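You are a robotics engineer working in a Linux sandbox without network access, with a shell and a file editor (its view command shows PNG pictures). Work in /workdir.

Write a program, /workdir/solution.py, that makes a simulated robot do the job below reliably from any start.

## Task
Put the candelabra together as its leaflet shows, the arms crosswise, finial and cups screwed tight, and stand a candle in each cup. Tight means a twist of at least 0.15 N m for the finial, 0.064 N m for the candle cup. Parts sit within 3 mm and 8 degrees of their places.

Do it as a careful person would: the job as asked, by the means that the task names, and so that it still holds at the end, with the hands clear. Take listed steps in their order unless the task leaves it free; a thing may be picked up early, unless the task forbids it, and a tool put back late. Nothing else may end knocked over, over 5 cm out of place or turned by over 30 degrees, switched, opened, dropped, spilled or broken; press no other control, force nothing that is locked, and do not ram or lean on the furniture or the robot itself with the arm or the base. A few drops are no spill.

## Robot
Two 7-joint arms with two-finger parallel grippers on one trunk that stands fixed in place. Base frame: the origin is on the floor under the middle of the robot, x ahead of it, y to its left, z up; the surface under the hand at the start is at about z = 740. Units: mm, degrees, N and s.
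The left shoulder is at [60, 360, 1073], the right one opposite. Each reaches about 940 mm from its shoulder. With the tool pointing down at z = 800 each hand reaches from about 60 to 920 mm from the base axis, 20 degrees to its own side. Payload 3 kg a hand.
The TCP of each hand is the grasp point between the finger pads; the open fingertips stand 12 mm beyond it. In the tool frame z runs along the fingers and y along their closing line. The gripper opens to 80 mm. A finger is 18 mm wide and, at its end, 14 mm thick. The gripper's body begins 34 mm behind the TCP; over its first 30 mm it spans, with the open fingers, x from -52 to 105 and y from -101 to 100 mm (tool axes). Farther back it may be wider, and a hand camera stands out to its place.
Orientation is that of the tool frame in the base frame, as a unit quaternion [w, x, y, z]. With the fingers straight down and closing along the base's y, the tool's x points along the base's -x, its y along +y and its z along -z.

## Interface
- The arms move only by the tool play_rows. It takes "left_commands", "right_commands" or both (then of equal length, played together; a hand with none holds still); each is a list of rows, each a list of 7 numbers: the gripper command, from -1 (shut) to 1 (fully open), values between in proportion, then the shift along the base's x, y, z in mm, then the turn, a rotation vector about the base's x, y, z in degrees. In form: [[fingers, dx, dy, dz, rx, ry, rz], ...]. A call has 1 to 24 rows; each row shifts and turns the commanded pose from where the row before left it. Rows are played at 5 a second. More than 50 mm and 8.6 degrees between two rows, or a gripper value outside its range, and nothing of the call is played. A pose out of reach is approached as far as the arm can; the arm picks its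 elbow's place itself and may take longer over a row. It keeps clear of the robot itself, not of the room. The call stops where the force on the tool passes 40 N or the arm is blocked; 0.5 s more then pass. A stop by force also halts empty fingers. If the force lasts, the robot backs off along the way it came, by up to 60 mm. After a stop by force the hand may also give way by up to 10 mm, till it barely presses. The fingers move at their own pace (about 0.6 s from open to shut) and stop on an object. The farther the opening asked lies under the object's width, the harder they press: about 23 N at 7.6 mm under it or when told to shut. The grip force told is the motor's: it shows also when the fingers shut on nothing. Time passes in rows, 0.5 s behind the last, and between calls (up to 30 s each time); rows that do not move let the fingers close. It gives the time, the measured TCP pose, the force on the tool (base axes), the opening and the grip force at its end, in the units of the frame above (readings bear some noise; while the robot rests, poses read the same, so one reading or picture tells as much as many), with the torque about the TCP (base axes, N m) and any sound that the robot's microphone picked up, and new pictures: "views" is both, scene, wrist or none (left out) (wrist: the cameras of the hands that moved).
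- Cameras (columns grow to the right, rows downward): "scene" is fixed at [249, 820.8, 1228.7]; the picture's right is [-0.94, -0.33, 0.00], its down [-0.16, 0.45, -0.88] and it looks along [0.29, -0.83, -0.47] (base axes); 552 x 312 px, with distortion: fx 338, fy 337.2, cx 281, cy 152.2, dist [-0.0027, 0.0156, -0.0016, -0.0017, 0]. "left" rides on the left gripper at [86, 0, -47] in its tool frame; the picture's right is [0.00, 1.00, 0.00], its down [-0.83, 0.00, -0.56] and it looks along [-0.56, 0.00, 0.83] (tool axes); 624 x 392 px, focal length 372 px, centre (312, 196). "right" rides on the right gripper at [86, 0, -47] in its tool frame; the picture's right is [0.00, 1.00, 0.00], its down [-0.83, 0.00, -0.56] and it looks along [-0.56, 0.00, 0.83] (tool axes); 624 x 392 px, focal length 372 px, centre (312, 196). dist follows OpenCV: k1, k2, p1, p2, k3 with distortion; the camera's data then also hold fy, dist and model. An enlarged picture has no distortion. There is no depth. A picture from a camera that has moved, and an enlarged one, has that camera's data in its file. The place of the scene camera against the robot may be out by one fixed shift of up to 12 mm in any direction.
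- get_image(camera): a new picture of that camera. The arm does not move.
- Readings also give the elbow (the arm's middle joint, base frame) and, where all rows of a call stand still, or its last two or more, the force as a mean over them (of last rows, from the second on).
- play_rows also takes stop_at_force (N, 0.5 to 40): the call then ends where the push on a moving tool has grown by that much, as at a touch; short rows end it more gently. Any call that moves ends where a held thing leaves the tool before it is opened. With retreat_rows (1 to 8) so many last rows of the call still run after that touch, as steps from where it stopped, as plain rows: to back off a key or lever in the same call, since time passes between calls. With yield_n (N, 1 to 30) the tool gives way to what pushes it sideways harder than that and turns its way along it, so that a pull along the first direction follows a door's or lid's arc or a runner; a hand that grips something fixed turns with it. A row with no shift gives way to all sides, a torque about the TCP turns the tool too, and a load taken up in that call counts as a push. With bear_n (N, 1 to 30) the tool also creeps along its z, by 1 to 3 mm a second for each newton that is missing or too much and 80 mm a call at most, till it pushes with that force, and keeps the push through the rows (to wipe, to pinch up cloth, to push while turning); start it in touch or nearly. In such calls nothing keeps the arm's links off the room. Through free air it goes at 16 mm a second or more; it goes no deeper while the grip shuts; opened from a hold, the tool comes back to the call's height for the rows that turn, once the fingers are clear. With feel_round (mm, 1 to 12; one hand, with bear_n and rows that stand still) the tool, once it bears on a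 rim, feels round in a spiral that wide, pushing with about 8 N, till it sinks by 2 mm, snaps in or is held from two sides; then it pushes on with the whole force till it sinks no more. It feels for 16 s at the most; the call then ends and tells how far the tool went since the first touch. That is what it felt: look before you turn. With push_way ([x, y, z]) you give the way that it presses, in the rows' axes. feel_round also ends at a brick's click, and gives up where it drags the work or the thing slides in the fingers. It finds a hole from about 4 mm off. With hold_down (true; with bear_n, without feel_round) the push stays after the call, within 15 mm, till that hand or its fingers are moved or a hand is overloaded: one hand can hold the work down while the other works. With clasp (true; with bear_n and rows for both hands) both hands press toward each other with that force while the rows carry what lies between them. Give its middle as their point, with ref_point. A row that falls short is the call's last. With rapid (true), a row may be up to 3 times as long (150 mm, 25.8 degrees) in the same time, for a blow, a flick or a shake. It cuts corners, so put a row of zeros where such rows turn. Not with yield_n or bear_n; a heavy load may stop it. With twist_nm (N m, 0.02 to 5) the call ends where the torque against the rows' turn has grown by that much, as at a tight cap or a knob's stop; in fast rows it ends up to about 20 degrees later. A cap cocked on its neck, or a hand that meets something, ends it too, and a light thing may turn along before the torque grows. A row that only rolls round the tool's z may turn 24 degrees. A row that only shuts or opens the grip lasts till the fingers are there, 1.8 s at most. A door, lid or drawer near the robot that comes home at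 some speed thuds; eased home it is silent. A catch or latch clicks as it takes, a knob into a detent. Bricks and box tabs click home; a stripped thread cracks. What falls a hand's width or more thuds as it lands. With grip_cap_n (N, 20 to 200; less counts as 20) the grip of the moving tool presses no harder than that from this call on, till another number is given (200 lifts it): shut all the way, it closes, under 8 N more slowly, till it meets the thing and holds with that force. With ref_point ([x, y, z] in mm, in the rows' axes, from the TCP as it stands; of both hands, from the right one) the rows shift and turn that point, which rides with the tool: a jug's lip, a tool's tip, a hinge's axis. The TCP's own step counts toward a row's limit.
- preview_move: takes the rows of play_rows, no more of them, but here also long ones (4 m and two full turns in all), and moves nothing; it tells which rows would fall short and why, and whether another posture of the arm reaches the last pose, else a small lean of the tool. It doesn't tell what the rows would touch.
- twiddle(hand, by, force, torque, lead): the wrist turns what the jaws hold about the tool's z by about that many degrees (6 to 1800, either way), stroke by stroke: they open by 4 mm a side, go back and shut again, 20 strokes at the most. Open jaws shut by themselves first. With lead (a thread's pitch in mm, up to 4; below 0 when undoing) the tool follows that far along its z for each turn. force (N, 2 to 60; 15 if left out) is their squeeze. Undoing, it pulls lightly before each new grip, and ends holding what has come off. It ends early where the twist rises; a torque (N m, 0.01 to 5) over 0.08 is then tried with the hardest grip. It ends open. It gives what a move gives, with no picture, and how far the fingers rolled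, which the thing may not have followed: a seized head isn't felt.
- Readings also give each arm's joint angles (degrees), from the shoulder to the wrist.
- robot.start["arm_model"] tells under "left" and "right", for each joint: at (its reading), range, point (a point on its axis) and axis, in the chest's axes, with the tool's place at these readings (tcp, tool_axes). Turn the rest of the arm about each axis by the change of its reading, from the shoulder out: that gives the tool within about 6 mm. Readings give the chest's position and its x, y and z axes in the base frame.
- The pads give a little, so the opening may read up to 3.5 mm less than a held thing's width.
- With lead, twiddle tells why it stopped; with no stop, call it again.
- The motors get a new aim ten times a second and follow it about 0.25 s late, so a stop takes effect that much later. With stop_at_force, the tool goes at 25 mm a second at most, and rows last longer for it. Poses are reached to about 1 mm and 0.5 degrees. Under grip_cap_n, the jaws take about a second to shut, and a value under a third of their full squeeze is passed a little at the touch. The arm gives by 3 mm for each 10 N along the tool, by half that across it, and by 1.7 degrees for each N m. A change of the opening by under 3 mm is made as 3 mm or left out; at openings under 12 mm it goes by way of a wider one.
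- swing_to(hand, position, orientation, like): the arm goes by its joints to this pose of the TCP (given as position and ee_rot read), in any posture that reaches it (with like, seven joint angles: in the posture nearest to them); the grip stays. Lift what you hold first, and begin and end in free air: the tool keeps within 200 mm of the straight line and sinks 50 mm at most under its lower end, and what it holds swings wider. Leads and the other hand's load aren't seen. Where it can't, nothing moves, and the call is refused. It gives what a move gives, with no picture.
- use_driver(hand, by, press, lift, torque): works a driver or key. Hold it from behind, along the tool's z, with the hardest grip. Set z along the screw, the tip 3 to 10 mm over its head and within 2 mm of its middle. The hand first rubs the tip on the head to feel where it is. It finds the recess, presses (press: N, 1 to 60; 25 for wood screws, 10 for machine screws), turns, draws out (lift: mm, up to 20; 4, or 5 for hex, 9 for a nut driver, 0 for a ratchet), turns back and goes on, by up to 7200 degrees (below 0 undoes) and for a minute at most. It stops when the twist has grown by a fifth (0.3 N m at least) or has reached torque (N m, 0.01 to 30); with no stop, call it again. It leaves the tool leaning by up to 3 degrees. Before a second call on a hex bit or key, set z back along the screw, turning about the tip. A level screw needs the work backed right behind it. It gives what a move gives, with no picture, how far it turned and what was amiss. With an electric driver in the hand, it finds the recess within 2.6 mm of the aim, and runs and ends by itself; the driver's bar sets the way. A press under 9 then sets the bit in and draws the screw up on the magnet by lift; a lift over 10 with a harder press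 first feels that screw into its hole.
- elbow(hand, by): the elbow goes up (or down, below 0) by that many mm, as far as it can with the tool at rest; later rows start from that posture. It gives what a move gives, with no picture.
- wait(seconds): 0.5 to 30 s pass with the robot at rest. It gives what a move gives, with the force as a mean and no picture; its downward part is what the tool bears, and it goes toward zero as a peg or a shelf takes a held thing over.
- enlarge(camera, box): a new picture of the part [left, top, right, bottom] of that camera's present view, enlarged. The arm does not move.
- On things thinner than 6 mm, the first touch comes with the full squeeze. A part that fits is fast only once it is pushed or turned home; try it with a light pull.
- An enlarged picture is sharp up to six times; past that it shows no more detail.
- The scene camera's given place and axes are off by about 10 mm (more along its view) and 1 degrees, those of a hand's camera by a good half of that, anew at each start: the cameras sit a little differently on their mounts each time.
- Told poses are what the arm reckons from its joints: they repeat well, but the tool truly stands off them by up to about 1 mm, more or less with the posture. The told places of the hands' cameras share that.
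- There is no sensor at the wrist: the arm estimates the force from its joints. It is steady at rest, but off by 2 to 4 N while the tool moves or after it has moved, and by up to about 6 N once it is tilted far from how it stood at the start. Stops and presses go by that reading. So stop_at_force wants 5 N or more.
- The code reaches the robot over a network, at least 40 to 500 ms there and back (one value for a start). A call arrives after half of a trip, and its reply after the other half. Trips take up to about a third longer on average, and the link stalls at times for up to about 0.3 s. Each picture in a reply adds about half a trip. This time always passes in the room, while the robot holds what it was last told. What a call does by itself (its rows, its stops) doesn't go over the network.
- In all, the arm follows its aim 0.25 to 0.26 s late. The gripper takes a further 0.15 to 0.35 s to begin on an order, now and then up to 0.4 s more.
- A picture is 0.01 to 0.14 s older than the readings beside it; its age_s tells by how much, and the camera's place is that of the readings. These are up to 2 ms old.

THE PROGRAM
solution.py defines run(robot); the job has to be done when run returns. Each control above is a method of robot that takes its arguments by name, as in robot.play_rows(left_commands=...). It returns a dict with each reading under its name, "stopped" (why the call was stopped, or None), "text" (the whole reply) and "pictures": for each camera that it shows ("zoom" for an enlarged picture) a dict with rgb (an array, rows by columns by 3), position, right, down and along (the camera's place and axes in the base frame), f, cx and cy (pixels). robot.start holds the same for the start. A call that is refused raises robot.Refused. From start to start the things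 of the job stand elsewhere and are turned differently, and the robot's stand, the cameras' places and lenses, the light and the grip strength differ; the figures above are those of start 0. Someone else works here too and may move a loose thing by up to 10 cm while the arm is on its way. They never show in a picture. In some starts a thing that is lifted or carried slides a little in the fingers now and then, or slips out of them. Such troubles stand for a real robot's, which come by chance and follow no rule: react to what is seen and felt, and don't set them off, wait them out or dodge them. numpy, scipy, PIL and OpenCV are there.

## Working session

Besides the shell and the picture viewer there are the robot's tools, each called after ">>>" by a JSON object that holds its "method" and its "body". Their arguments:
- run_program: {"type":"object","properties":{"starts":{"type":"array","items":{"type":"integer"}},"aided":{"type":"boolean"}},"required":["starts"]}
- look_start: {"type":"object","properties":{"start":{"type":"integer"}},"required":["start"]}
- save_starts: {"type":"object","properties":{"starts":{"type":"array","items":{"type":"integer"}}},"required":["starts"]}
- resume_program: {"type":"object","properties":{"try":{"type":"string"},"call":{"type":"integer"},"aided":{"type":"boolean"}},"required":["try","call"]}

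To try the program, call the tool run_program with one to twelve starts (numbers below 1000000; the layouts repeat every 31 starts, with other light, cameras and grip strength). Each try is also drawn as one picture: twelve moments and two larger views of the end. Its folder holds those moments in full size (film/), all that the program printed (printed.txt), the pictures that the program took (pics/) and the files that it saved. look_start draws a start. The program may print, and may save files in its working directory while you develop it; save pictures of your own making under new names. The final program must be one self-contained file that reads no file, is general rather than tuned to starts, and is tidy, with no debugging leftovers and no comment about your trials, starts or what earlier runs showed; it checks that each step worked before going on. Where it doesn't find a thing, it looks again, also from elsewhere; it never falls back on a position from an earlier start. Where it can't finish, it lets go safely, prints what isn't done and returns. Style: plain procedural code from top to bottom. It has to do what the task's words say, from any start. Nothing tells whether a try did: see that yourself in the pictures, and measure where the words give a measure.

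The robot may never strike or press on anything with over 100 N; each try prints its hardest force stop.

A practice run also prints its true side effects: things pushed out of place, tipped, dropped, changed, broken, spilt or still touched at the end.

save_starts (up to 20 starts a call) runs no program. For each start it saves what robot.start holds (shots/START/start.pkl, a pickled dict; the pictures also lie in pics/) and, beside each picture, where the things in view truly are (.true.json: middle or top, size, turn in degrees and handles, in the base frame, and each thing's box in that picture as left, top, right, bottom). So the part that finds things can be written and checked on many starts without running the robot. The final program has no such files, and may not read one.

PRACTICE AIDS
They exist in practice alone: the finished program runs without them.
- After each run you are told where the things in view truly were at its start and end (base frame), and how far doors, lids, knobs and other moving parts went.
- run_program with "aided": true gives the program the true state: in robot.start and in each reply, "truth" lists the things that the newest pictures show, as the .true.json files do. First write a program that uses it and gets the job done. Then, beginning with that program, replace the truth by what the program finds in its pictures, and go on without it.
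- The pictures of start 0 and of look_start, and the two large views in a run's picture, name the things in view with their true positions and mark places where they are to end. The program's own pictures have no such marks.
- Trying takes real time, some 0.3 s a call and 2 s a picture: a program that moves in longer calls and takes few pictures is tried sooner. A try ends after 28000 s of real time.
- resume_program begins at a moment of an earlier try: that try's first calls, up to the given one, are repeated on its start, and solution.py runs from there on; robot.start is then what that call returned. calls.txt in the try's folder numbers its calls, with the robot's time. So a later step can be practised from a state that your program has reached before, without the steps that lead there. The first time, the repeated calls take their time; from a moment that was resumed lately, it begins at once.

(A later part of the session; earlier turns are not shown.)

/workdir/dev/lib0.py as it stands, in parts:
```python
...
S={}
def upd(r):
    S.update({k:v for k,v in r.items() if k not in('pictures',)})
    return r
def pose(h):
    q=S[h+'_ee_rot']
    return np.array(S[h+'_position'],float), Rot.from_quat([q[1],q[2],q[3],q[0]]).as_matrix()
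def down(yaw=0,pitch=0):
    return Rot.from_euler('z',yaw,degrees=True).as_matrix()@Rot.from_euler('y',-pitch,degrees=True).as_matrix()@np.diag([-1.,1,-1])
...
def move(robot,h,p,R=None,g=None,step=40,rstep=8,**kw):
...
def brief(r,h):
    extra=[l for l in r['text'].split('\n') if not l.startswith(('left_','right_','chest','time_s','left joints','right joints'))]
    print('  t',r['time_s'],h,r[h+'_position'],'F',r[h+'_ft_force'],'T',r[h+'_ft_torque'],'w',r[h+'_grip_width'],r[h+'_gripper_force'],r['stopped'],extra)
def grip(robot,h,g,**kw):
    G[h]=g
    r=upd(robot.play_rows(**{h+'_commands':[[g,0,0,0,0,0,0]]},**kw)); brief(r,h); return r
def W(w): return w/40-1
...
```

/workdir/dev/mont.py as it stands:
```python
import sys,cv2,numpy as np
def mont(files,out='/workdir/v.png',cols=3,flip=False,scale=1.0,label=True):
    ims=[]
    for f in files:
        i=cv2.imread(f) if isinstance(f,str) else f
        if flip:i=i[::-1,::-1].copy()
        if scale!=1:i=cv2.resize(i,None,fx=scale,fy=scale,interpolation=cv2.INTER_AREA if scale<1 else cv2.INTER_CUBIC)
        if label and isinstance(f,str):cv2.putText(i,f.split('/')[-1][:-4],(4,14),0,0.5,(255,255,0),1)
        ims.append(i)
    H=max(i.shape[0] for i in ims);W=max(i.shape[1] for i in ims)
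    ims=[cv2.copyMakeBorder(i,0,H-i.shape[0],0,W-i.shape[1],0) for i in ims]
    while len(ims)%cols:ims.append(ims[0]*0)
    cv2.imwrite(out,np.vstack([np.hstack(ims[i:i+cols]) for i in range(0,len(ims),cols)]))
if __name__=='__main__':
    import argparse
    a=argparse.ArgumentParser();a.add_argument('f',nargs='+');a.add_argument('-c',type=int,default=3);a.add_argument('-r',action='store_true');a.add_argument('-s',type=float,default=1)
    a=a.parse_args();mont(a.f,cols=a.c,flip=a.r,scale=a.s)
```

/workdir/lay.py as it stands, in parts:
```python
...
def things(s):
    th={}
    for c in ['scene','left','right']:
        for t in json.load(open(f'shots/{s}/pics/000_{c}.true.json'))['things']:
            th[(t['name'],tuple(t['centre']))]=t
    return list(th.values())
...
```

>>> {"method": "run_program", "body": {"starts": [0], "aided": true}}

```text
start 0: the program ran to its end; ended at 36 s after 24 calls; force stops 0; side effects: none; picture: runs/006_start0/film.png
truly, at the start (base frame, mm): candelabra foot middle [473.0, -125.0, 813.0], turned 38.0 degrees; bell cover middle [663.0, 113.0, 758.0], turned -69.0 degrees; long arm middle [793.0, 25.0, 752.0], turned -80.0 degrees; black bead middle [414.0, 169.0, 758.0], turned -18.0 degrees; short arm middle [490.0, 376.0, 751.0], turned -131.0 degrees; collar middle [911.0, 216.0, 746.0], turned -116.0 degrees; votive candle middle [700.0, -264.0, 763.0], turned -98.0 degrees; votive candle middle [646.0, -329.0, 763.0], turned 46.0 degrees; votive candle middle [707.0, -431.0, 763.0], turned 80.0 degrees; votive candle middle [642.0, -516.0, 763.0], turned 11.0 degrees; finial middle [629.0, 307.0, 753.0], turned 16.0 degrees; candle cup middle [600.0, 27.0, 759.0], turned -20.0 degrees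; candle cup middle [568.0, -259.0, 759.0], turned -1.0 degrees; candle cup middle [425.0, -412.0, 759.0], turned -144.0 degrees; candle cup middle [767.0, -146.0, 759.0], turned -3.0 degrees
truly, at the end (base frame, mm): candelabra foot middle [473.0, -125.0, 813.0], turned 38.0 degrees; bell cover middle [473.0, -125.0, 778.0], turned -68.0 degrees; long arm middle [793.0, 25.0, 752.0], turned -80.0 degrees; black bead middle [414.0, 169.0, 758.0], turned -18.0 degrees; short arm middle [490.0, 376.0, 751.0], turned -131.0 degrees; collar middle [911.0, 216.0, 746.0], turned -116.0 degrees; votive candle middle [700.0, -264.0, 763.0], turned -98.0 degrees; votive candle middle [646.0, -329.0, 763.0], turned 46.0 degrees; votive candle middle [707.0, -431.0, 763.0], turned 80.0 degrees; votive candle middle [642.0, -516.0, 763.0], turned 11.0 degrees; finial middle [629.0, 307.0, 753.0], turned 16.0 degrees; candle cup middle [600.0, 27.0, 759.0], turned -20.0 degrees; candle cup middle [568.0, -259.0, 759.0], turned -1.0 degrees; candle cup middle [425.0, -412.0, 759.0], turned -144.0 degrees; candle cup middle [767.0, -146.0, 759.0], turned -3.0 degrees
] T [-0.17, -0.28, -0.06] w 49.8 0.0 None ['the right forearm leant on something, up to 18 N', 'hardest press of base, trunk or arm so far: 57 N', 'stops so far: 3']
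  t 36.0 left [472.6, -125.4, 949.6] F [-2.0, -0.1, -1.3] T [0.01, 0.0, 0.04] w 49.8 0.1 None ['the right forearm leant on something, up to 21 N', 'hardest press of base, trunk or arm so far: 57 N', 'stops so far: 3']
[{'name': 'candelabra foot', 'centre': [473.0, -125.0, 813.0], 'size': [128.0, 128.0, 145.0], 'yaw': 38.0, 'tilt': 0, 'foot_top_z': [740.0, 885.0]}, {'name': 'bell cover', 'centre': [473.0, -125.0, 778.0], 'size': [54.0, 54.0, 36.0], 'yaw': -68.0, 'tilt': 0, 'foot_top_z': [760.0, 796.0]}, {'name': 'long arm', 'centre': [793.0, 25.0, 752.0], 'size': [244.0, 44.0, 24.0], 'yaw': -80.0, 'tilt': 0, 'foot_top_z': [740.0, 764.0]}, {'name': 'black bead', 'centre': [414.0, 169.0, 758.0], 'size': [38.0, 38.0, 36.0], 'yaw': -18.0, 'tilt': 0, 'foot_top_z': [740.0, 776.0]}, {'name': 'short arm', 'centre': [490.0, 376.0, 751.0], 'size': [172.0, 44.0, 23.0], 'yaw': -131.0, 'tilt': 0, 'foot_top_z': [740.0, 763.0]}, {'name': 'collar', 'centre': [911.0, 216.0, 746.0], 'size': [31.0, 31.0, 12.0], 'yaw': -116.0, 'tilt': 0, 'foot_top_z': [740.0, 752.0]}, {'name': 'votive candle', 'centre': [700.0, -264.0, 763.0], 'size': [35.0, 35.0, 47.0], 'yaw': -98.0, 'tilt': 0, 'foot_top_z': [740.0, 787.0]}, {'name': 'votive candle', 'centre': [646.0, -329.0, 763.0], 'size': [35.0, 35.0, 47.0], 'yaw': 46.0, 'tilt': 0, 'foot_top_z': [740.0, 787.0]}, {'name': 'votive candle', 'centre': [707.0, -431.0, 763.0], 'size': [35.0, 35.0, 47.0], 'yaw': 80.0, 'tilt': 0, 'foot_top_z': [740.0, 787.0]}, {'name': 'votive candle', 'centre': [642.0, -516.0, 763.0], 'size': [35.0, 35.0, 47.0], 'yaw': 11.0, 'tilt': 0, 'foot_top_z': [740.0, 787.0]}, {'name': 'finial', 'centre': [629.0, 307.0, 753.0], 'size': [27.0, 27.0, 49.0], 'yaw': 16.0, 'tilt': 90, 'foot_top_z': [740.0, 767.0]}, {'name': 'candle cup', 'centre':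 [600.0, 27.0, 759.0], 'size': [44.0, 44.0, 39.0], 'yaw': -20.0, 'tilt': 0, 'foot_top_z': [740.0, 779.0]}, {'name': 'candle cup', 'centre': [568.0, -259.0, 759.0], 'size': [44.0, 44.0, 39.0], 'yaw': -1.0, 'tilt': 0, 'foot_top_z': [740.0, 779.0]}, {'name': 'candle cup', 'centre': [425.0, -412.0, 759.0], 'size': [44.0, 44.0, 39.0], 'yaw': -144.0, 'tilt': 0, 'foot_top_z': [740.0, 779.0]}, {'name': 'candle cup', 'centre': [767.0, -146.0, 759.0], 'size': [44.0, 44.0, 39.0], 'yaw': -3.0, 'tilt': 0, 'foot_top_z': [740.0, 779.0]}]
```

```bash
cd /workdir/runs/006_start0; ls pics | tr '\n' ' '; python3 ../../dev/mont.py -r hand_side.png hand_front.png hand_back.png finger_side.png $(ls pics/*left.png | tail -8)
```

```text
000_left.json 000_left.png 000_right.json 000_right.png 000_scene.json 000_scene.png 005_left.json 005_left.png 006_zoom.json 006_zoom.png 008_left.json 008_left.png 009_zoom.json 009_zoom.png 012_left.json 012_left.png 013_zoom.json 013_zoom.png 015_left.json 015_left.png 016_zoom.json 016_zoom.png 020_left.json 020_left.png 021_left.json 021_left.png 022_left.json 022_left.png 023_left.json 023_left.png 025_left.json 025_left.png 025_scene.json 025_scene.png 027_left.json 027_left.png 028_left.json 028_left.png 
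```

```bash
cd /workdir/runs/006_start0; grep -v "^\[{" printed.txt | cut -c1-330 | grep -v "^right_\|^chest\|^left_[efg]"; cat calls.txt | tr '\n' ';'
```

```text
dict_keys(['stopped', 'text', 'time_s', 'left_position', 'left_ee_rot', 'left_ft_force', 'left_ft_torque', 'left_grip_width', 'left_gripper_force', 'left_joint angles', 'left_elbow', 'right_position', 'right_ee_rot', 'right_ft_force', 'right_ft_torque', 'right_grip_width', 'right_gripper_force', 'right_joint angles', 'right_elbo
hand_side [ 500.   13. 1095.] [ 500.5   12.3 1094.5]
stopped stopped in row 21 (right hand): the arm was blocked (forearm on something outside); the commanded pose is now the measured one
stopped stopped in row 2 (right hand): the arm was blocked (forearm on something outside); the commanded pose is now the measured one
stopped stopped in row 2 (right hand): the arm was blocked (forearm on something outside); the commanded pose is now the measured one
  t 22.9 left [663.5, 113.3, 775.5] F [-2.0, 1.6, 0.6] T [-0.2, -0.05, 0.05] w 80.2 0.1 None ['the right forearm leant on something, up to 20 N', 'hardest press of base, trunk or arm so far: 57 N', 'stops so far: 3']
time_s: 22.9
left_position: [663.5, 113.3, 775.5]
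left_joint angles: [51.2, 49.1, -31.4, 100.0, 36.4, 41.6, 0.5]
left joints allow a turn about the tool's z of: [260.0, -130.0]
the right forearm leant on something, up to 20 N
hardest press of base, trunk or arm so far: 57 N
stops so far: 3
dict_keys(['stopped', 'text', 'time_s', 'left_position', 'left_ee_rot', 'left_ft_force', 'left_ft_torque', 'left_grip_width', 'left_gripper_force', 'left_joint angles', 'left_elbow', 'right_position', 'right_ee_rot', 'right_ft_force', 'right_ft_torque', 'right_grip_width', 'right_gripper_force', 'right_joint angles', 'right_elbo
  t 24.4 left [662.7, 113.8, 775.2] F [-1.4, 0.0, -1.2] T [0.01, -0.38, 0.06] w 24.7 23.2 None ['the right forearm leant on something, up to 16 N', 'hardest press of base, trunk or arm so far: 57 N', 'stops so far: 3']
  t 26.0 left [663.0, 111.8, 951.8] F [-0.6, 0.5, -2.1] T [-0.16, -0.16, -0.16] w 24.7 23.1 None ['the right forearm leant on something, up to 15 N', 'hardest press of base, trunk or arm so far: 57 N', 'stops so far: 3']
  t 28.2 left [473.1, -124.0, 933.9] F [-1.8, 0.3, -1.9] T [-0.05, -0.1, -0.03] w 24.7 23.0 None ['the right forearm leant on something, up to 24 N', 'hardest press of base, trunk or arm so far: 57 N', 'stops so far: 3']
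stopped stopped in row 3 (left hand): the force on the tool changed by as much as was asked; the commanded pose now lies on the row's line, as far along as the tool got
  t 32.7 left [473.5, -125.0, 850.9] F [-1.9, 0.7, -0.4] T [0.02, -0.14, -0.14] w 24.7 22.7 stopped in row 3 (left hand): the force on the tool changed by as much as was asked; the commanded pose now lies on the row's line, as far along as the tool got ['the right forearm leant on something, up to 26 N', 'hardest press of base, 
time_s: 32.7
left_position: [473.5, -125.0, 850.9]
left_joint angles: [80.4, 37.8, -33.4, 106.3, 28.9, 44.5, 31.4]
left joints allow a turn about the tool's z of: [290.0, -100.0]
the right forearm leant on something, up to 26 N
hardest press of base, trunk or arm so far: 57 N
stops so far: 3
stopped in row 3 (left hand): the force on the tool changed by as much as was asked; the commanded pose now lies on the row's line, as far along as the tool got
  t 33.5 left [473.2, -125.0, 852.8] F [-2.1, 2.1, -1.5] T [-0.11, -0.3, -0.06] w 24.7 22.9 None ['the right forearm leant on something, up to 19 N', 'hardest press of base, trunk or arm so far: 57 N', 'stops so far: 3']
  t 34.8 left [473.2, -124.6, 853.0] F [-2.5, 1.3, -1.6] T [-0.17, -0.28, -0.06] w 49.8 0.0 None ['the right forearm leant on something, up to 18 N', 'hardest press of base, trunk or arm so far: 57 N', 'stops so far: 3']
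  t 36.0 left [472.6, -125.4, 949.6] F [-2.0, -0.1, -1.3] T [0.01, 0.0, 0.04] w 49.8 0.1 None ['the right forearm leant on something, up to 21 N', 'hardest press of base, trunk or arm so far: 57 N', 'stops so far: 3']
1 1.4 s play_rows;2 4.6 s play_rows;3 5.7 s wait;4 5.7 s get_image;5 5.9 s enlarge;6 8.9 s play_rows;7 9.0 s get_image;8 9.2 s enlarge;9 15.0 s play_rows;10 15.1 s get_image;11 15.2 s enlarge;12 16.9 s play_rows;13 17.0 s get_image;14 17.1 s enlarge;15 18.1 s play_rows;16 21.4 s play_rows;17 22.9 s play_rows;18 24.4 s play_rows;19 26.0 s play_rows;20 28.2 s play_rows;21 32.7 s play_rows;22 33.5 s play_rows;23 34.8 s play_rows;24 36.0 s play_rows;
```

View /workdir/v.png

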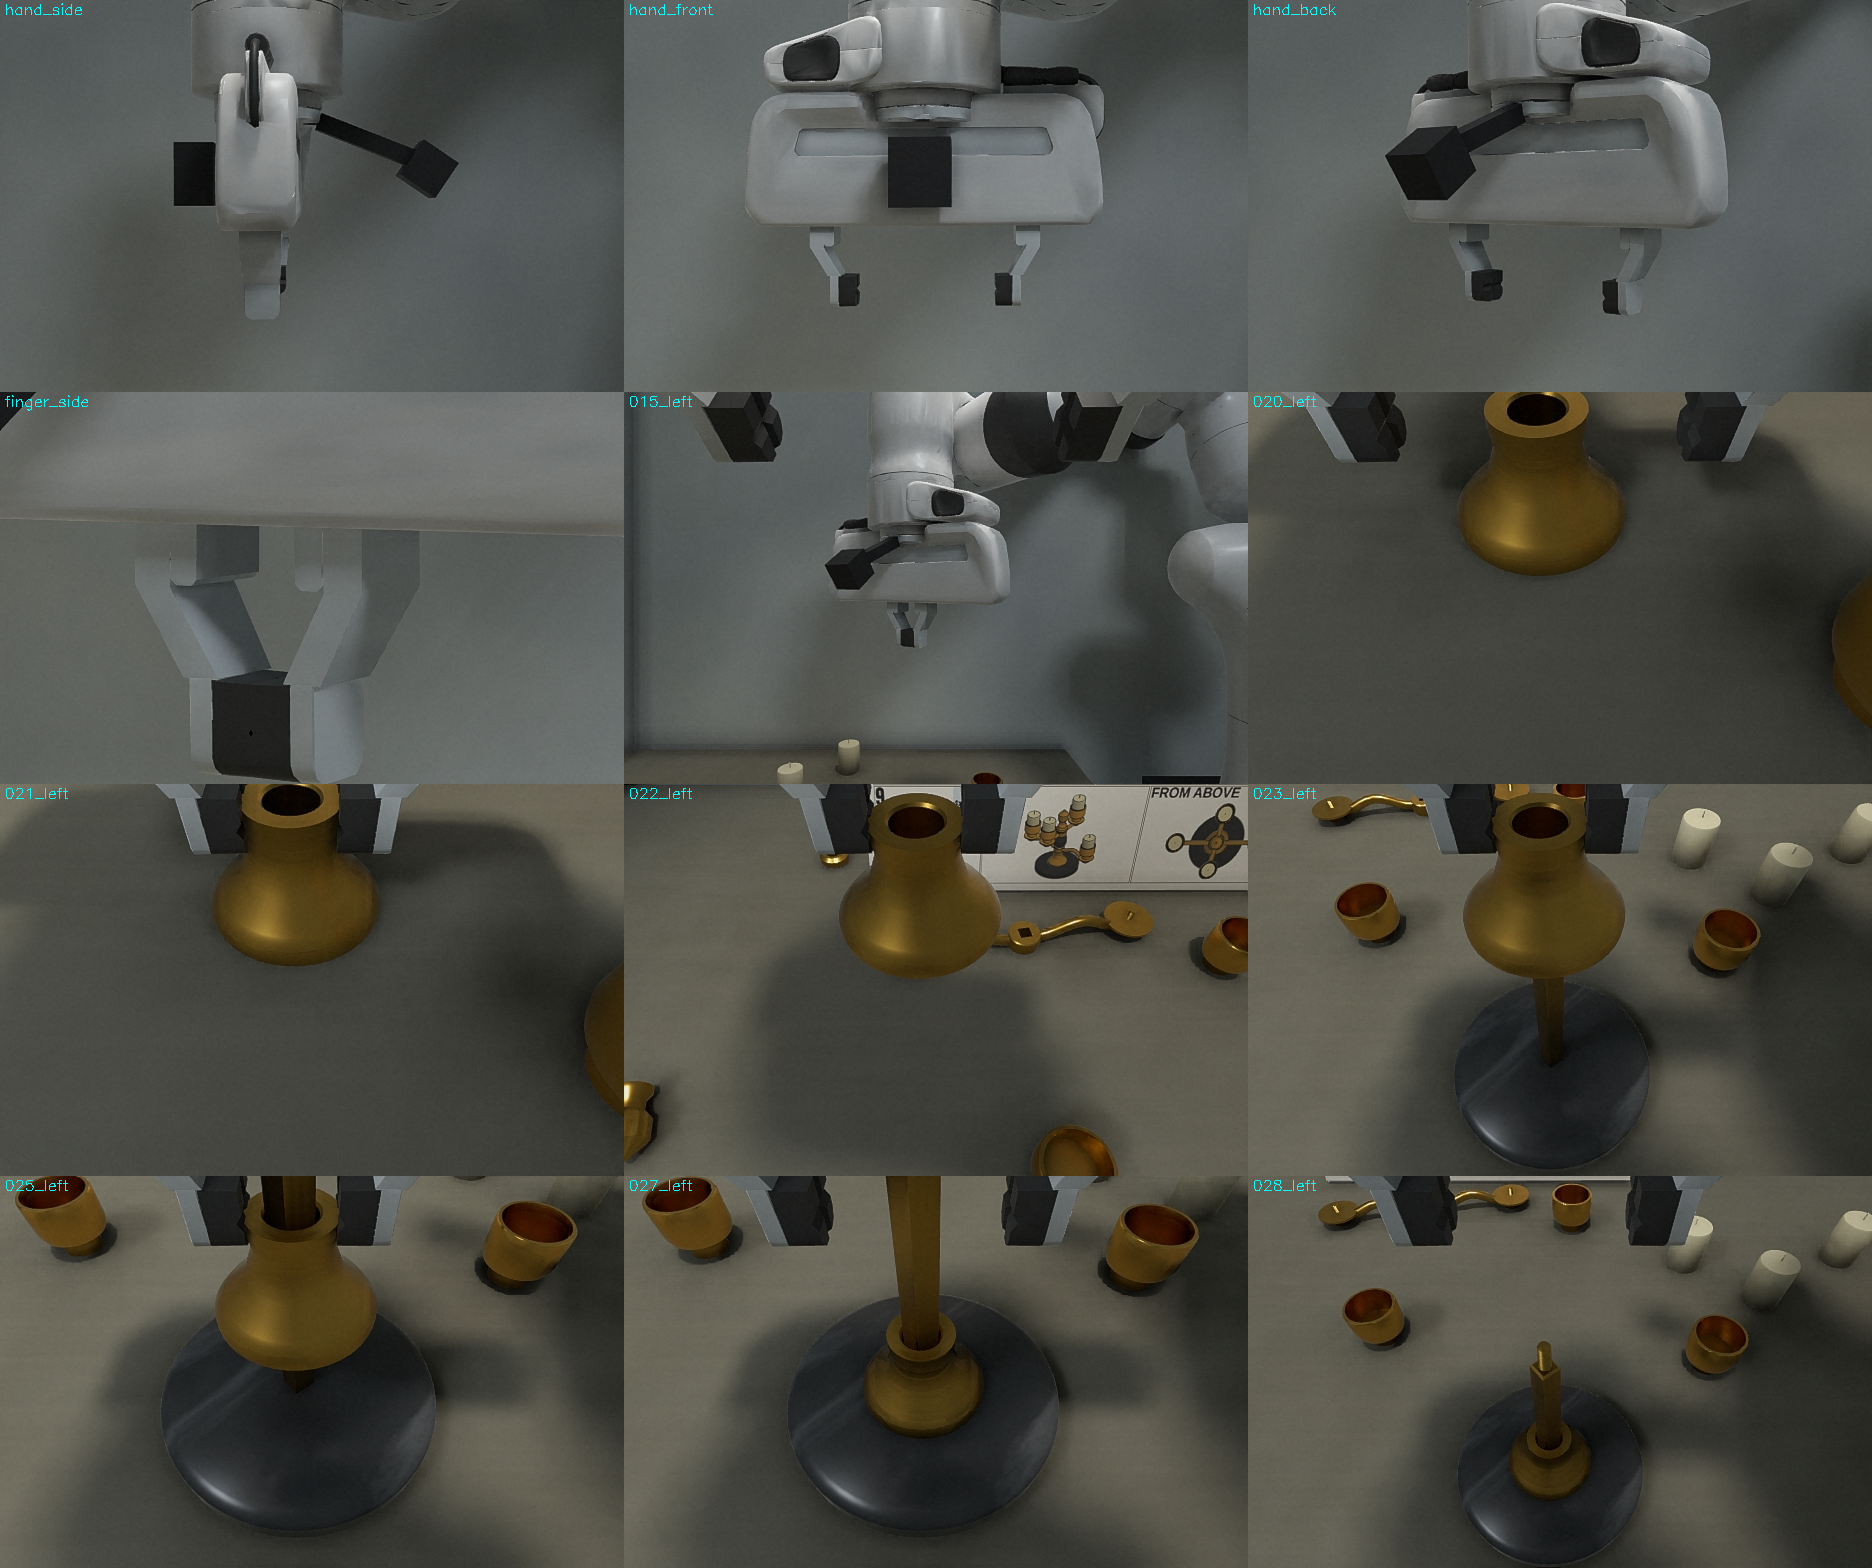

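```bash
cd /workdir; cat > reach.py <<'E'
from lay import things
import numpy as np
out=[]
for s in range(31):
    T=things(s)
    row=[]
    for t in T:
        if 'leaf' in t['name']: continue
        x,y,_=t['centre']
        dl=np.hypot(x-60,y-360);dr=np.hypot(x-60,y+360)
        if min(dl,dr)>765: 
            az=np.degrees(np.arctan2(y-(360 if dl<dr else -360),x-60))
            row.append(f"{t['name'].split()[-1] if 'arm' not in t['name'] else t['name']}({x:.0f},{y:.0f}) {min(dl,dr):.0f}"+(f" rel{(t['yaw']-az+90)%180-90:.0f}" if 'arm' in t['name'] else f" rel{(t['yaw']-az+180)%360-180:.0f}" if 'fin' in t['name'] else ''))
    # min gaps
    g=[]
    R=[t for t in T if 'arm' not in t['name'] and 'leaf' not in t['name']]
    for i,a in enumerate(R):
        for b in R[:i]:
            g.append(np.hypot(*(np.array(a['centre'])-b['centre'])[:2])-a['size'][0]/2-b['size'][0]/2)
    print(s,'gap %.0f'%min(g),'; '.join(row))
E
python3 reach.py
python3 - <<'E'
import pickle,numpy as np
for s in (0,1,3):
    m=pickle.load(open(f'/workdir/shots/{s}/start.pkl','rb'))['arm_model']
    for h in m:
        P=np.array(m[h]['point']);print(h,np.linalg.norm(np.diff(np.vstack([P,m[h]['tcp']]),axis=0),axis=1).round(1))
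E
```

```text
0 gap 50 long arm(793,25) 806 rel-55; collar(911,216) 863
1 gap 28 
2 gap 33 
3 gap 34 cover(769,-47) 775
4 gap 38 foot(792,-81) 783; cover(810,152) 778; cup(766,41) 775
5 gap 34 candle(845,-371) 785
6 gap 25 foot(796,-29) 807; long arm(829,234) 779 rel-89; cup(816,-227) 768
7 gap 23 long arm(908,260) 854 rel-11
8 gap 41 
9 gap 43 bead(824,239) 774; candle(758,-42) 767; cup(841,-427) 784
10 gap 47 bead(827,338) 767; cup(862,-353) 802
11 gap 38 long arm(839,264) 785 rel8; bead(754,30) 768; candle(858,-328) 799
12 gap 55 
13 gap 24 bead(822,117) 800; short arm(873,280) 817 rel29; candle(839,-259) 786; cup(881,-129) 853
14 gap 29 bead(773,-56) 775
15 gap 40 cup(834,-396) 775
16 gap 30 candle(889,-384) 829
17 gap 37 
18 gap 39 foot(782,-51) 785; long arm(831,200) 787 rel-82; candle(912,-395) 853; cup(813,-223) 765
19 gap 37 bead(808,-53) 809; cup(809,70) 803
20 gap 34 cover(903,252) 850; bead(808,81) 798
21 gap 50 candle(874,-298) 816
22 gap 41 bead(919,233) 868
23 gap 32 candle(801,-115) 780; finial(825,411) 767 rel-86; cup(908,-417) 850; cup(791,-44) 796
24 gap 35 long arm(826,220) 779 rel-81; bead(831,-35) 837
25 gap 40 long arm(878,366) 818 rel80; candle(888,-301) 830; candle(837,-391) 778
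26 gap 42 candle(956,-322) 897; cup(840,27) 848
27 gap 36 foot(757,-26) 773; cup(881,-399) 822
28 gap 41 candle(793,-98) 778; cup(910,-344) 850
29 gap 23 cup(759,-11) 781
30 gap 30 bead(776,-44) 783; collar(916,235) 865; cup(844,-311) 786
left [  0.  316.   82.5 392.8   0.  138.5 100. ]
right [  0.  316.   82.5 392.8   0.  138.5 100. ]
left [  0.  316.   82.6 392.7   0.  138.7 100. ]
right [  0.  316.   82.5 392.7   0.  138.6 100. ]
left [  0.  316.   82.5 392.7   0.  138.6 100. ]
right [  0.  316.   82.6 392.8   0.  138.5 100. ]
```

```bash
cd /workdir; cat > dev/e4.py <<'E'
def run(robot):
    upd(robot.start)
    h='left'
    def log(tag,r):
        print(tag,r['time_s'],r[h+'_position'],r[h+'_joint angles'],r[h+'_elbow'],r['stopped'],[l for l in r['text'].split('\n') if not l.startswith(('left_','right_','chest','time_s','left joints','right joints'))])
    P=[600,300,950]
    log('go',move(robot,h,P,down(0)))
    log('wait',upd(robot.wait(seconds=3)))
    for y in (-40,-80,-120,-160,-120,-80,-40,0,40,80,40,0):
        log(f'yaw{y}',move(robot,h,P,down(y)))
    for k in range(2):
        log('still',upd(robot.play_rows(left_commands=[[1,0,0,0,0,0,0]]*20)))
        log('up',move(robot,h,[600,300,1050],step=5)); log('dn',move(robot,h,P,step=5))
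    log('elbow',upd(robot.elbow(hand=h,by=100)))
    q=S[h+'_ee_rot']
    R=down(60);qq=Rot.from_matrix(R).as_quat()
    r=upd(robot.swing_to(hand=h,position=P,orientation=[float(qq[3]),*map(float,qq[:3])],like=[6,10,0,115,0,50,66]));log('swing',r)
    for k in range(2):
        log('up',move(robot,h,[600,300,1050])); log('dn',move(robot,h,P))
    log('yaw0',move(robot,h,P,down(0)))
    r=robot.preview_move(left_commands=[[1,300,0,-100,0,0,0]]);print(r['text'],r.keys())
    r=robot.preview_move(left_commands=[[1,100,0,-100,0,0,0]]);print(r['text'])
    r=robot.preview_move(left_commands=[[1,0,0,0,0,0,150]]);print(r['text'])
    for x in (800,830,845,855,870):
        log(f'x{x}',move(robot,h,[x,360,860],down(0)))
    log('back',move(robot,h,[800,360,860],down(0,45)))
    for x in (900,930,945,955,965):
        log(f'x{x}',move(robot,h,[x,360,800],down(0,45)))
    log('back',move(robot,h,[700,400,900],down(0,0)))
    for x in (400,330,280,240):
        log(f'x{x}',move(robot,h,[x,400,900],down(0)))
E
cat dev/lib0.py dev/e4.py > solution.py
```

```text
(no output)
```

>>> {"method": "run_program", "body": {"starts": [0], "aided": true}}

```text
start 0: the program ran to its end; ended at 85 s after 46 calls; force stops 0; side effects: none; picture: runs/007_start0/film.png
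truly, at the start (base frame, mm): candelabra foot middle [473.0, -125.0, 813.0], turned 38.0 degrees; bell cover middle [663.0, 113.0, 758.0], turned -69.0 degrees; long arm middle [793.0, 25.0, 752.0], turned -80.0 degrees; black bead middle [414.0, 169.0, 758.0], turned -18.0 degrees; short arm middle [490.0, 376.0, 751.0], turned -131.0 degrees; collar middle [911.0, 216.0, 746.0], turned -116.0 degrees; votive candle middle [700.0, -264.0, 763.0], turned -98.0 degrees; votive candle middle [646.0, -329.0, 763.0], turned 46.0 degrees; votive candle middle [707.0, -431.0, 763.0], turned 80.0 degrees; votive candle middle [642.0, -516.0, 763.0], turned 11.0 degrees; finial middle [629.0, 307.0, 753.0], turned 16.0 degrees; candle cup middle [600.0, 27.0, 759.0], turned -20.0 degrees; candle cup middle [568.0, -259.0, 759.0], turned -1.0 degrees; candle cup middle [425.0, -412.0, 759.0], turned -144.0 degrees; candle cup middle [767.0, -146.0, 759.0], turned -3.0 degrees
truly, at the end (base frame, mm): candelabra foot middle [473.0, -125.0, 813.0], turned 38.0 degrees; bell cover middle [663.0, 113.0, 758.0], turned -69.0 degrees; long arm middle [793.0, 25.0, 752.0], turned -80.0 degrees; black bead middle [414.0, 169.0, 758.0], turned -18.0 degrees; short arm middle [490.0, 376.0, 751.0], turned -131.0 degrees; collar middle [911.0, 216.0, 746.0], turned -116.0 degrees; votive candle middle [700.0, -264.0, 763.0], turned -98.0 degrees; votive candle middle [646.0, -329.0, 763.0], turned 46.0 degrees; votive candle middle [707.0, -431.0, 763.0], turned 80.0 degrees; votive candle middle [642.0, -516.0, 763.0], turned 11.0 degrees; finial middle [629.0, 307.0, 753.0], turned 16.0 degrees; candle cup middle [600.0, 27.0, 759.0], turned -20.0 degrees; candle cup middle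 [568.0, -259.0, 759.0], turned -1.0 degrees; candle cup middle [425.0, -412.0, 759.0], turned -144.0 degrees; candle cup middle [767.0, -146.0, 759.0], turned -3.0 degrees; mug middle [900.0, 615.0, 809.0], turned 70.0 degrees
rt', 'truth', 'pictures'])
every row is in reach
every row is in reach
x800 66.9 [799.1, 360.4, 859.8] [2.2, 48.4, -3.1, 76.9, 2.9, 55.0, -1.4] [351.2, 353.0, 1221.0] None []
x830 67.9 [831.3, 359.2, 860.0] [1.9, 55.7, -3.0, 63.7, 2.6, 60.6, -1.4] [366.9, 353.9, 1183.2] None []
x845 68.8 [844.6, 361.1, 860.7] [1.4, 59.7, -2.8, 56.3, 3.0, 63.9, -1.1] [373.9, 356.1, 1160.9] None []
x855 69.5 [855.0, 359.5, 859.9] [1.5, 64.3, -2.9, 47.9, 2.7, 67.8, -0.6] [380.1, 355.9, 1136.1] None []
x870 71.5 [868.2, 361.9, 860.5] [6.0, 78.2, -24.8, 24.7, 24.7, 79.0, -4.7] [386.2, 360.9, 1064.2] None []
back 73.7 [801.3, 357.8, 859.6] [21.8, 47.2, -17.3, 91.0, 109.9, 2.1, -94.0] [334.0, 276.9, 1229.9] None []
x900 75.0 [900.3, 360.4, 798.6] [19.7, 71.2, -23.3, 64.7, 76.2, 8.0, -52.2] [376.1, 282.0, 1102.9] None []
x930 76.0 [929.3, 360.3, 801.1] [18.9, 78.4, -28.5, 53.9, 69.9, 11.9, -41.2] [379.1, 293.1, 1066.1] None []
x945 76.9 [945.7, 360.4, 799.4] [17.4, 84.4, -33.6, 44.7, 64.7, 15.9, -30.5] [380.0, 307.0, 1036.0] None []
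x955 77.8 [955.1, 359.1, 800.6] [15.2, 88.6, -36.0, 36.9, 61.6, 18.6, -25.0] [378.9, 324.1, 1014.1] None []
x965 80.8 [962.5, 360.2, 800.4] [-1.5, 92.6, 5.2, 23.2, -8.6, 19.3, 3.4] [372.1, 360.9, 976.8] None []
back 81.8 [955.4, 362.1, 803.7] [-0.2, 98.6, 0.7, 10.8, -1.3, 27.5, 0.7] [359.9, 360.2, 944.1] None ['left hand out of reach, approached as far as the arm can: row 1 (row 1: joint 2 at its end (1 is at the shoulder); short by 25.0 mm and 4.0 degrees)']
x400 82.5 [955.5, 362.1, 803.6] [-0.2, 98.6, 0.7, 10.8, -1.4, 27.4, 0.7] [359.9, 360.2, 944.1] None ['left hand out of reach, approached as far as the arm can: row 1 (row 1: joint 2 at its end (1 is at the shoulder); short by 37.0 mm and 3.0 degrees)']
x330 83.3 [955.5, 362.1, 803.6] [-0.2, 98.6, 0.7, 10.8, -1.4, 27.4, 0.7] [359.9, 360.2, 944.1] None ['left hand out of reach, approached as far as the arm can: row 1 (row 1: joint 2 at its end (1 is at the shoulder); short by 39.0 mm and 3.0 degrees)']
x280 84.1 [954.9, 362.0, 804.6] [-0.2, 98.6, 0.5, 10.4, -1.6, 28.5, 0.8] [359.9, 360.2, 944.1] None ['left hand out of reach, approached as far as the arm can: row 1 (row 1: joint 2 at its end (1 is at the shoulder); short by 38.0 mm and 2.0 degrees)']
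x240 84.9 [954.9, 362.1, 804.5] [-0.2, 98.6, 0.5, 10.4, -1.5, 28.5, 0.8] [359.9, 360.2, 944.1] None ['left hand out of reach, approached as far as the arm can: row 1 (row 1: joint 2 at its end (1 is at the shoulder); short by 38.0 mm and 2.0 degrees)']
```

```bash
cd /workdir/runs/007_start0; head -32 printed.txt | cut -c1-400
```

```text
go 2.4 [601.5, 300.4, 950.1] [14.9, 8.7, -8.7, 126.9, 2.0, 44.5, 4.9] [187.0, 339.0, 1372.9] None []
wait 6.0 [600.3, 300.4, 949.7] [15.0, 8.5, -8.7, 127.2, 1.8, 44.3, 5.1] [186.1, 339.0, 1373.1] None []
yaw-40 7.8 [600.5, 300.1, 949.8] [11.7, 8.5, -5.4, 127.1, 1.1, 44.4, -34.6] [187.1, 342.0, 1373.2] None []
yaw-80 9.3 [600.3, 299.5, 949.7] [8.5, 8.5, -2.1, 127.1, 0.3, 44.5, -74.1] [187.0, 344.1, 1372.7] None []
yaw-120 10.9 [599.5, 300.4, 949.9] [5.2, 8.3, 1.1, 127.4, -0.1, 44.3, -113.4] [186.0, 347.0, 1374.0] None []
yaw-160 12.7 [599.5, 299.6, 950.0] [2.1, 8.3, 4.3, 127.3, -0.8, 44.3, -153.0] [187.2, 349.0, 1374.1] None []
yaw-120 14.3 [600.4, 300.1, 950.2] [4.8, 8.5, 1.6, 127.0, -0.6, 44.8, -113.1] [187.9, 347.0, 1372.8] None []
yaw-80 15.9 [600.5, 299.8, 950.2] [7.2, 8.4, -0.9, 127.1, 0.6, 44.4, -74.1] [187.0, 345.0, 1374.0] None []
yaw-40 17.6 [600.0, 299.7, 950.3] [9.9, 8.4, -3.5, 127.2, 0.6, 44.5, -33.7] [186.9, 343.0, 1374.0] None []
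yaw0 19.4 [599.2, 300.1, 949.8] [12.4, 8.3, -6.1, 127.4, 1.2, 44.4, 5.4] [186.0, 340.9, 1373.9] None []
yaw40 21.2 [600.0, 300.6, 949.9] [15.0, 8.5, -8.8, 127.2, 1.7, 44.4, 45.1] [186.0, 339.0, 1374.0] None []
yaw80 23.1 [599.7, 300.1, 949.8] [17.7, 8.5, -11.5, 127.4, 2.7, 44.2, 84.4] [185.9, 337.0, 1374.1] None []
yaw40 24.9 [600.2, 299.9, 950.0] [14.5, 8.4, -8.2, 127.4, 1.9, 44.0, 44.8] [185.9, 340.2, 1374.0] None []
yaw0 26.5 [600.0, 300.2, 949.7] [11.4, 8.4, -5.1, 127.3, 0.8, 44.3, 5.9] [186.9, 342.0, 1374.1] None []
still 31.1 [600.0, 300.3, 949.7] [11.5, 8.4, -5.1, 127.3, 0.8, 44.3, 6.1] [186.9, 342.0, 1374.1] None []
up 36.0 [599.9, 300.0, 1050.4] [11.4, 0.4, -5.0, 121.3, -0.2, 58.3, 6.8] [144.0, 350.0, 1388.0] None []
dn 40.7 [599.9, 300.1, 949.8] [11.0, 8.5, -4.7, 127.2, 0.7, 44.3, 6.2] [187.0, 341.9, 1373.0] None []
still 45.3 [600.0, 300.0, 950.0] [11.0, 8.4, -4.7, 127.2, 0.7, 44.3, 6.2] [187.0, 342.0, 1374.0] None []
up 49.9 [599.9, 300.4, 1050.0] [10.9, 0.4, -4.5, 121.3, -0.2, 58.2, 6.8] [143.9, 349.8, 1387.9] None []
dn 54.7 [599.6, 300.3, 949.0] [15.8, 8.5, -9.6, 127.3, 1.8, 44.2, 5.4] [186.1, 338.1, 1373.0] None []
elbow 55.6 [599.8, 300.0, 949.0] [15.8, 8.5, -9.5, 127.3, 1.8, 44.2, 5.4] [186.1, 338.1, 1373.0] None ['left hand out of reach, approached as far as the arm can: row 1']
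swing 57.8 [599.8, 300.0, 949.6] [14.4, 8.4, -8.1, 127.3, 1.7, 44.3, 65.2] [186.0, 340.0, 1374.1] None []
up 59.0 [600.0, 300.3, 1050.2] [14.3, 0.4, -8.0, 121.2, 0.0, 58.3, 66.2] [143.9, 350.0, 1388.0] None []
dn 60.3 [600.3, 300.0, 949.7] [13.9, 8.5, -7.6, 127.2, 1.6, 44.4, 65.1] [186.9, 340.0, 1373.0] None []
up 61.5 [599.6, 299.9, 1051.1] [13.9, 0.3, -7.5, 121.2, 0.0, 58.4, 66.2] [143.9, 350.1, 1388.9] None []
dn 62.7 [600.3, 299.7, 949.0] [13.5, 8.6, -7.1, 127.2, 1.5, 44.3, 65.2] [187.0, 339.8, 1373.1] None []
yaw0 64.9 [600.4, 299.7, 950.2] [8.9, 8.4, -2.5, 127.1, 0.6, 44.5, 6.1] [186.9, 344.0, 1374.0] None []
left hand would fall short: row 1 (row 1: the arm is stretched; short by 37.0 mm and 0.0 degrees; no clear posture reaches the last pose from here; it does with the tool turned by [0.0, -30.0, 0.0] degrees about the base axes) dict_keys(['stopped', 'text', 'left hand would fall short', 'truth', 'pictures'])
every row is in reach
every row is in reach
x800 66.9 [799.1, 360.4, 859.8] [2.2, 48.4, -3.1, 76.9, 2.9, 55.0, -1.4] [351.2, 353.0, 1221.0] None []
x830 67.9 [831.3, 359.2, 860.0] [1.9, 55.7, -3.0, 63.7, 2.6, 60.6, -1.4] [366.9, 353.9, 1183.2] None []
```

```bash
cd /workdir; cat >> dev/lib0.py <<'E'
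YAW={'left':0,'right':0}
def Rz(a): return Rot.from_euler('z',a,degrees=True).as_matrix()
def go(robot,h,p,yaw,pitch=0,g=None,**kw):
    # yaw unwrapped; goes in pieces
    p0,R0=pose(h)
    y0=YAW[h]; n=int(np.ceil(abs(yaw-y0)/150)) or 1
    for i in range(1,n+1):
        r=move(robot,h,p0+(np.array(p)-p0)*i/n,down(y0+(yaw-y0)*i/n,pitch),g=g,**kw)
    YAW[h]=yaw
    return r
def tr(robot,name=None,cam='scene'):
    T=robot.get_image(camera=cam)['truth']
    return [t for t in T if name is None or t['name']==name]
def showtr(robot,name,cam):
    print('  TRUTH',[(t['centre'],t['yaw'],t['tilt'],t['foot_top_z']) for t in tr(robot,name,cam)])
E
cat > dev/e5.py <<'E'
def run(robot):
    upd(robot.start)
    h='left'
    F=np.array([585,-59.]);FY=-85
    go(robot,'right',[400,-450,1050],0)
    def pick(xy,z,yaw,w,pitch=0):
        go(robot,h,[*xy,930],yaw,pitch,g=W(w))
        go(robot,h,[*xy,z],yaw,pitch)
        upd(robot.wait(seconds=0.5))
        grip(robot,h,-1,views='wrist')
        r=go(robot,h,[*xy,940],yaw,pitch,views='wrist');brief(r,h)
    def put(z0,z1,yaw,w,name):
        go(robot,h,[*F,940],yaw)
        go(robot,h,[*F,z0],yaw)
        upd(robot.wait(seconds=0.5))
        r=go(robot,h,[*F,z1],yaw,stop_at_force=8,views='wrist',step=5); brief(r,h)
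        grip(robot,h,W(w))
        go(robot,h,[*F,940],yaw); showtr(robot,name,h)
    pick([415,210],778,0,50); put(928,853,0,50,'bell cover')
    pick([770,230],754,-90,50); put(903,853,-85,50,'long arm')
    pick([749,428],764,0,60); put(915,850,0,60,'black bead')
    pick([632,178],754,1,50); put(903,850,5,50,'short arm')
    pick([724,-72],754,0,50); put(903,860,0,50,'collar')
    # finial: tip toward yaw+180 = 124
    c=np.array([624,268.]);a=np.radians(124);u=np.array([np.cos(a),np.sin(a)])
    g=c+u*4
    go(robot,h,[*g,930],-56,0,views='wrist')
    go(robot,h,[*g,860],-56-0,0,views='wrist')
    go(robot,h,[*g,930],-56-0,0)
E
cat dev/lib0.py dev/e5.py > solution.py
```

```text
(no output)
```

>>> {"method": "run_program", "body": {"starts": [1], "aided": true}}

```text
start 1: the program ran to its end; ended at 91 s after 64 calls; force stops 2, the hardest at 40 N; side effects: none; picture: runs/008_start1/film.png
truly, at the start (base frame, mm): candelabra foot middle [585.0, -59.0, 813.0], turned -85.0 degrees; bell cover middle [415.0, 210.0, 758.0], turned -14.0 degrees; long arm middle [770.0, 230.0, 752.0], turned -90.0 degrees; black bead middle [749.0, 428.0, 758.0], turned 143.0 degrees; short arm middle [632.0, 178.0, 751.0], turned 1.0 degrees; collar middle [724.0, -72.0, 746.0], turned -10.0 degrees; votive candle middle [765.0, -362.0, 763.0], turned 138.0 degrees; votive candle middle [717.0, -479.0, 763.0], turned -37.0 degrees; votive candle middle [628.0, -263.0, 763.0], turned -25.0 degrees; votive candle middle [783.0, -497.0, 763.0], turned 104.0 degrees; finial middle [624.0, 268.0, 753.0], turned -56.0 degrees; candle cup middle [609.0, -378.0, 759.0], turned 122.0 degrees; candle cup middle [645.0, -196.0, 759.0], turned 77.0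 degrees; candle cup middle [791.0, -216.0, 759.0], turned 38.0 degrees; candle cup middle [733.0, -137.0, 759.0], turned -128.0 degrees; candelabra leaflet middle [913.0, 63.0, 873.0], turned -92.0 degrees
truly, at the end (base frame, mm): candelabra foot middle [585.0, -59.0, 813.0], turned -85.0 degrees; bell cover middle [585.0, -59.0, 778.0], turned -15.0 degrees; long arm middle [770.0, 230.0, 752.0], turned -90.0 degrees; black bead middle [829.0, 423.0, 758.0], turned 139.0 degrees; short arm middle [585.0, -59.0, 807.0], turned 6.0 degrees; collar middle [724.0, -55.0, 746.0], turned -22.0 degrees; votive candle middle [765.0, -362.0, 763.0], turned 138.0 degrees; votive candle middle [717.0, -479.0, 763.0], turned -37.0 degrees; votive candle middle [628.0, -263.0, 763.0], turned -25.0 degrees; votive candle middle [783.0, -497.0, 763.0], turned 104.0 degrees; finial middle [624.0, 268.0, 753.0], turned -56.0 degrees; candle cup middle [609.0, -378.0, 759.0], turned 122.0 degrees; candle cup middle [645.0, -196.0, 759.0], turned 77.0 degrees; candle cup middle [791.0, -216.0, 759.0], turned 38.0 degrees; candle cup middle [733.0, -140.0, 759.0], turned -128.0 degrees; candelabra leaflet middle [917.0, 62.0, 873.0], turned -92.0 degrees
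eft hand): the force on the tool changed by as much as was asked; the commanded pose now lies on the row's line, as far along as the tool got"]
  t 53.5 left [584.3, -59.0, 897.3] F [0.3, 1.0, 2.4] T [-0.03, 0.01, 0.08] w 60.1 0.1 None ['stops so far: 1, the hardest at 40 N']
  TRUTH [([829.0, 423.0, 758.0], 139.0, 0, [740.0, 776.0])]
  t 60.9 left [631.9, 178.6, 753.1] F [-0.3, -0.5, 0.8] T [0.12, 0.0, 0.06] w 24.9 31.4 None ['stops so far: 1, the hardest at 40 N']
  t 62.5 left [631.5, 178.2, 939.7] F [0.8, 0.1, -1.2] T [-0.09, -0.03, -0.07] w 24.9 30.6 None ['stops so far: 1, the hardest at 40 N']
  t 69.1 left [584.6, -59.3, 850.9] F [0.1, 0.8, 2.8] T [0.14, 0.03, 0.14] w 24.9 31.0 None ['stops so far: 1, the hardest at 40 N']
  t 70.4 left [584.6, -59.3, 850.9] F [0.3, 0.0, 4.2] T [0.05, 0.04, 0.13] w 49.8 0.0 None ['stops so far: 1, the hardest at 40 N']
  TRUTH [([585.0, -59.0, 807.0], 6.0, 0, [796.0, 819.0])]
stopped stopped in row 5 (left hand): the force on the tool passed its limit at 40 N (the readings are from after the stop); the commanded pose is now the measured one
  t 77.1 left [724.1, -71.1, 763.5] F [0.0, 1.2, 0.8] T [-0.27, 0.11, -0.04] w 27.9 30.8 None ['stops so far: 2, the hardest at 40 N']
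stopped stopped in row 2 (left hand): the held thing left the tool; the commanded pose is now the measured one
  t 78.0 left [724.6, -71.1, 818.9] F [-0.4, -0.4, -0.3] T [-0.03, -0.07, 0.12] w 0.0 21.1 stopped in row 2 (left hand): the held thing left the tool; the commanded pose is now the measured one ['stops so far: 2, the hardest at 40 N', 'stopped in row 2 (left hand): the held thing left the tool; the commanded pose is now the measured one']
stopped stopped in row 4 (left hand): the force on the tool changed by as much as was asked; the commanded pose now lies on the row's line, as far along as the tool got
  t 84.4 left [584.7, -58.9, 897.4] F [0.0, -1.3, 1.0] T [0.16, -0.06, 0.19] w 0.0 21.4 stopped in row 4 (left hand): the force on the tool changed by as much as was asked; the commanded pose now lies on the row's line, as far along as the tool got ['stops so far: 2, the hardest at 40 N', "stopped in row 4 (left hand): the force on the tool changed by as much as was asked; the commanded pose now lies on the row's line, as far along as the tool got"]
  t 85.6 left [584.4, -59.0, 897.0] F [0.2, -0.6, 1.0] T [0.0, 0.0, 0.02] w 49.7 0.1 None ['stops so far: 2, the hardest at 40 N']
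  TRUTH [([724.0, -55.0, 746.0], -22.0, 0, [740.0, 752.0])]
```

```bash
cd /workdir/runs/008_start1; cut -c1-260 printed.txt|head -12; tail -1 calls.txt; python3 ../../dev/mont.py -r -c 5 -s 0.6 $(ls pics/*left.png | tail -20)
```

```text
  t 7.1 left [414.7, 209.9, 778.0] F [1.0, 0.9, 0.4] T [-0.13, 0.03, 0.05] w 25.6 31.1 None []
  t 8.7 left [415.2, 210.7, 940.4] F [-0.3, 0.5, -1.7] T [-0.12, -0.13, 0.09] w 25.6 31.3 None []
  t 16.5 left [584.7, -58.9, 853.6] F [-0.5, -0.7, 0.2] T [-0.04, -0.17, 0.14] w 25.6 31.3 None []
  t 17.7 left [584.6, -58.8, 853.6] F [-0.5, -0.6, 1.2] T [-0.04, -0.18, 0.13] w 49.6 0.0 None []
  TRUTH [([585.0, -59.0, 778.0], -15.0, 0, [760.0, 796.0])]
stopped stopped in row 5 (left hand): the force on the tool passed its limit at 40 N (the readings are from after the stop); the commanded pose is now the measured one
  t 26.8 left [770.9, 229.7, 783.0] F [-0.2, 0.4, 0.5] T [-0.26, -0.05, 0.1] w 0.0 23.0 None ['stops so far: 1, the hardest at 40 N']
  t 28.2 left [770.0, 230.8, 940.4] F [0.1, -0.7, 0.8] T [-0.06, -0.04, 0.27] w 0.0 22.6 None ['stops so far: 1, the hardest at 40 N']
stopped stopped in row 4 (left hand): the force on the tool changed by as much as was asked; the commanded pose now lies on the row's line, as far along as the tool got
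  t 34.0 left [585.3, -59.8, 897.4] F [-0.5, -0.3, 0.5] T [-0.06, -0.03, 0.12] w 0.0 22.5 stopped in row 4 (left hand): the force on the tool changed by as much as was asked; the commanded pose now lies on the row's line, as far along as the tool got ['stops s
  t 35.4 left [585.2, -59.3, 897.5] F [-0.6, -0.2, -0.4] T [-0.06, -0.05, 0.08] w 49.6 0.1 None ['stops so far: 1, the hardest at 40 N']
  TRUTH [([770.0, 230.0, 752.0], -90.0, 0, [740.0, 764.0])]
64 91.2 s play_rows
```

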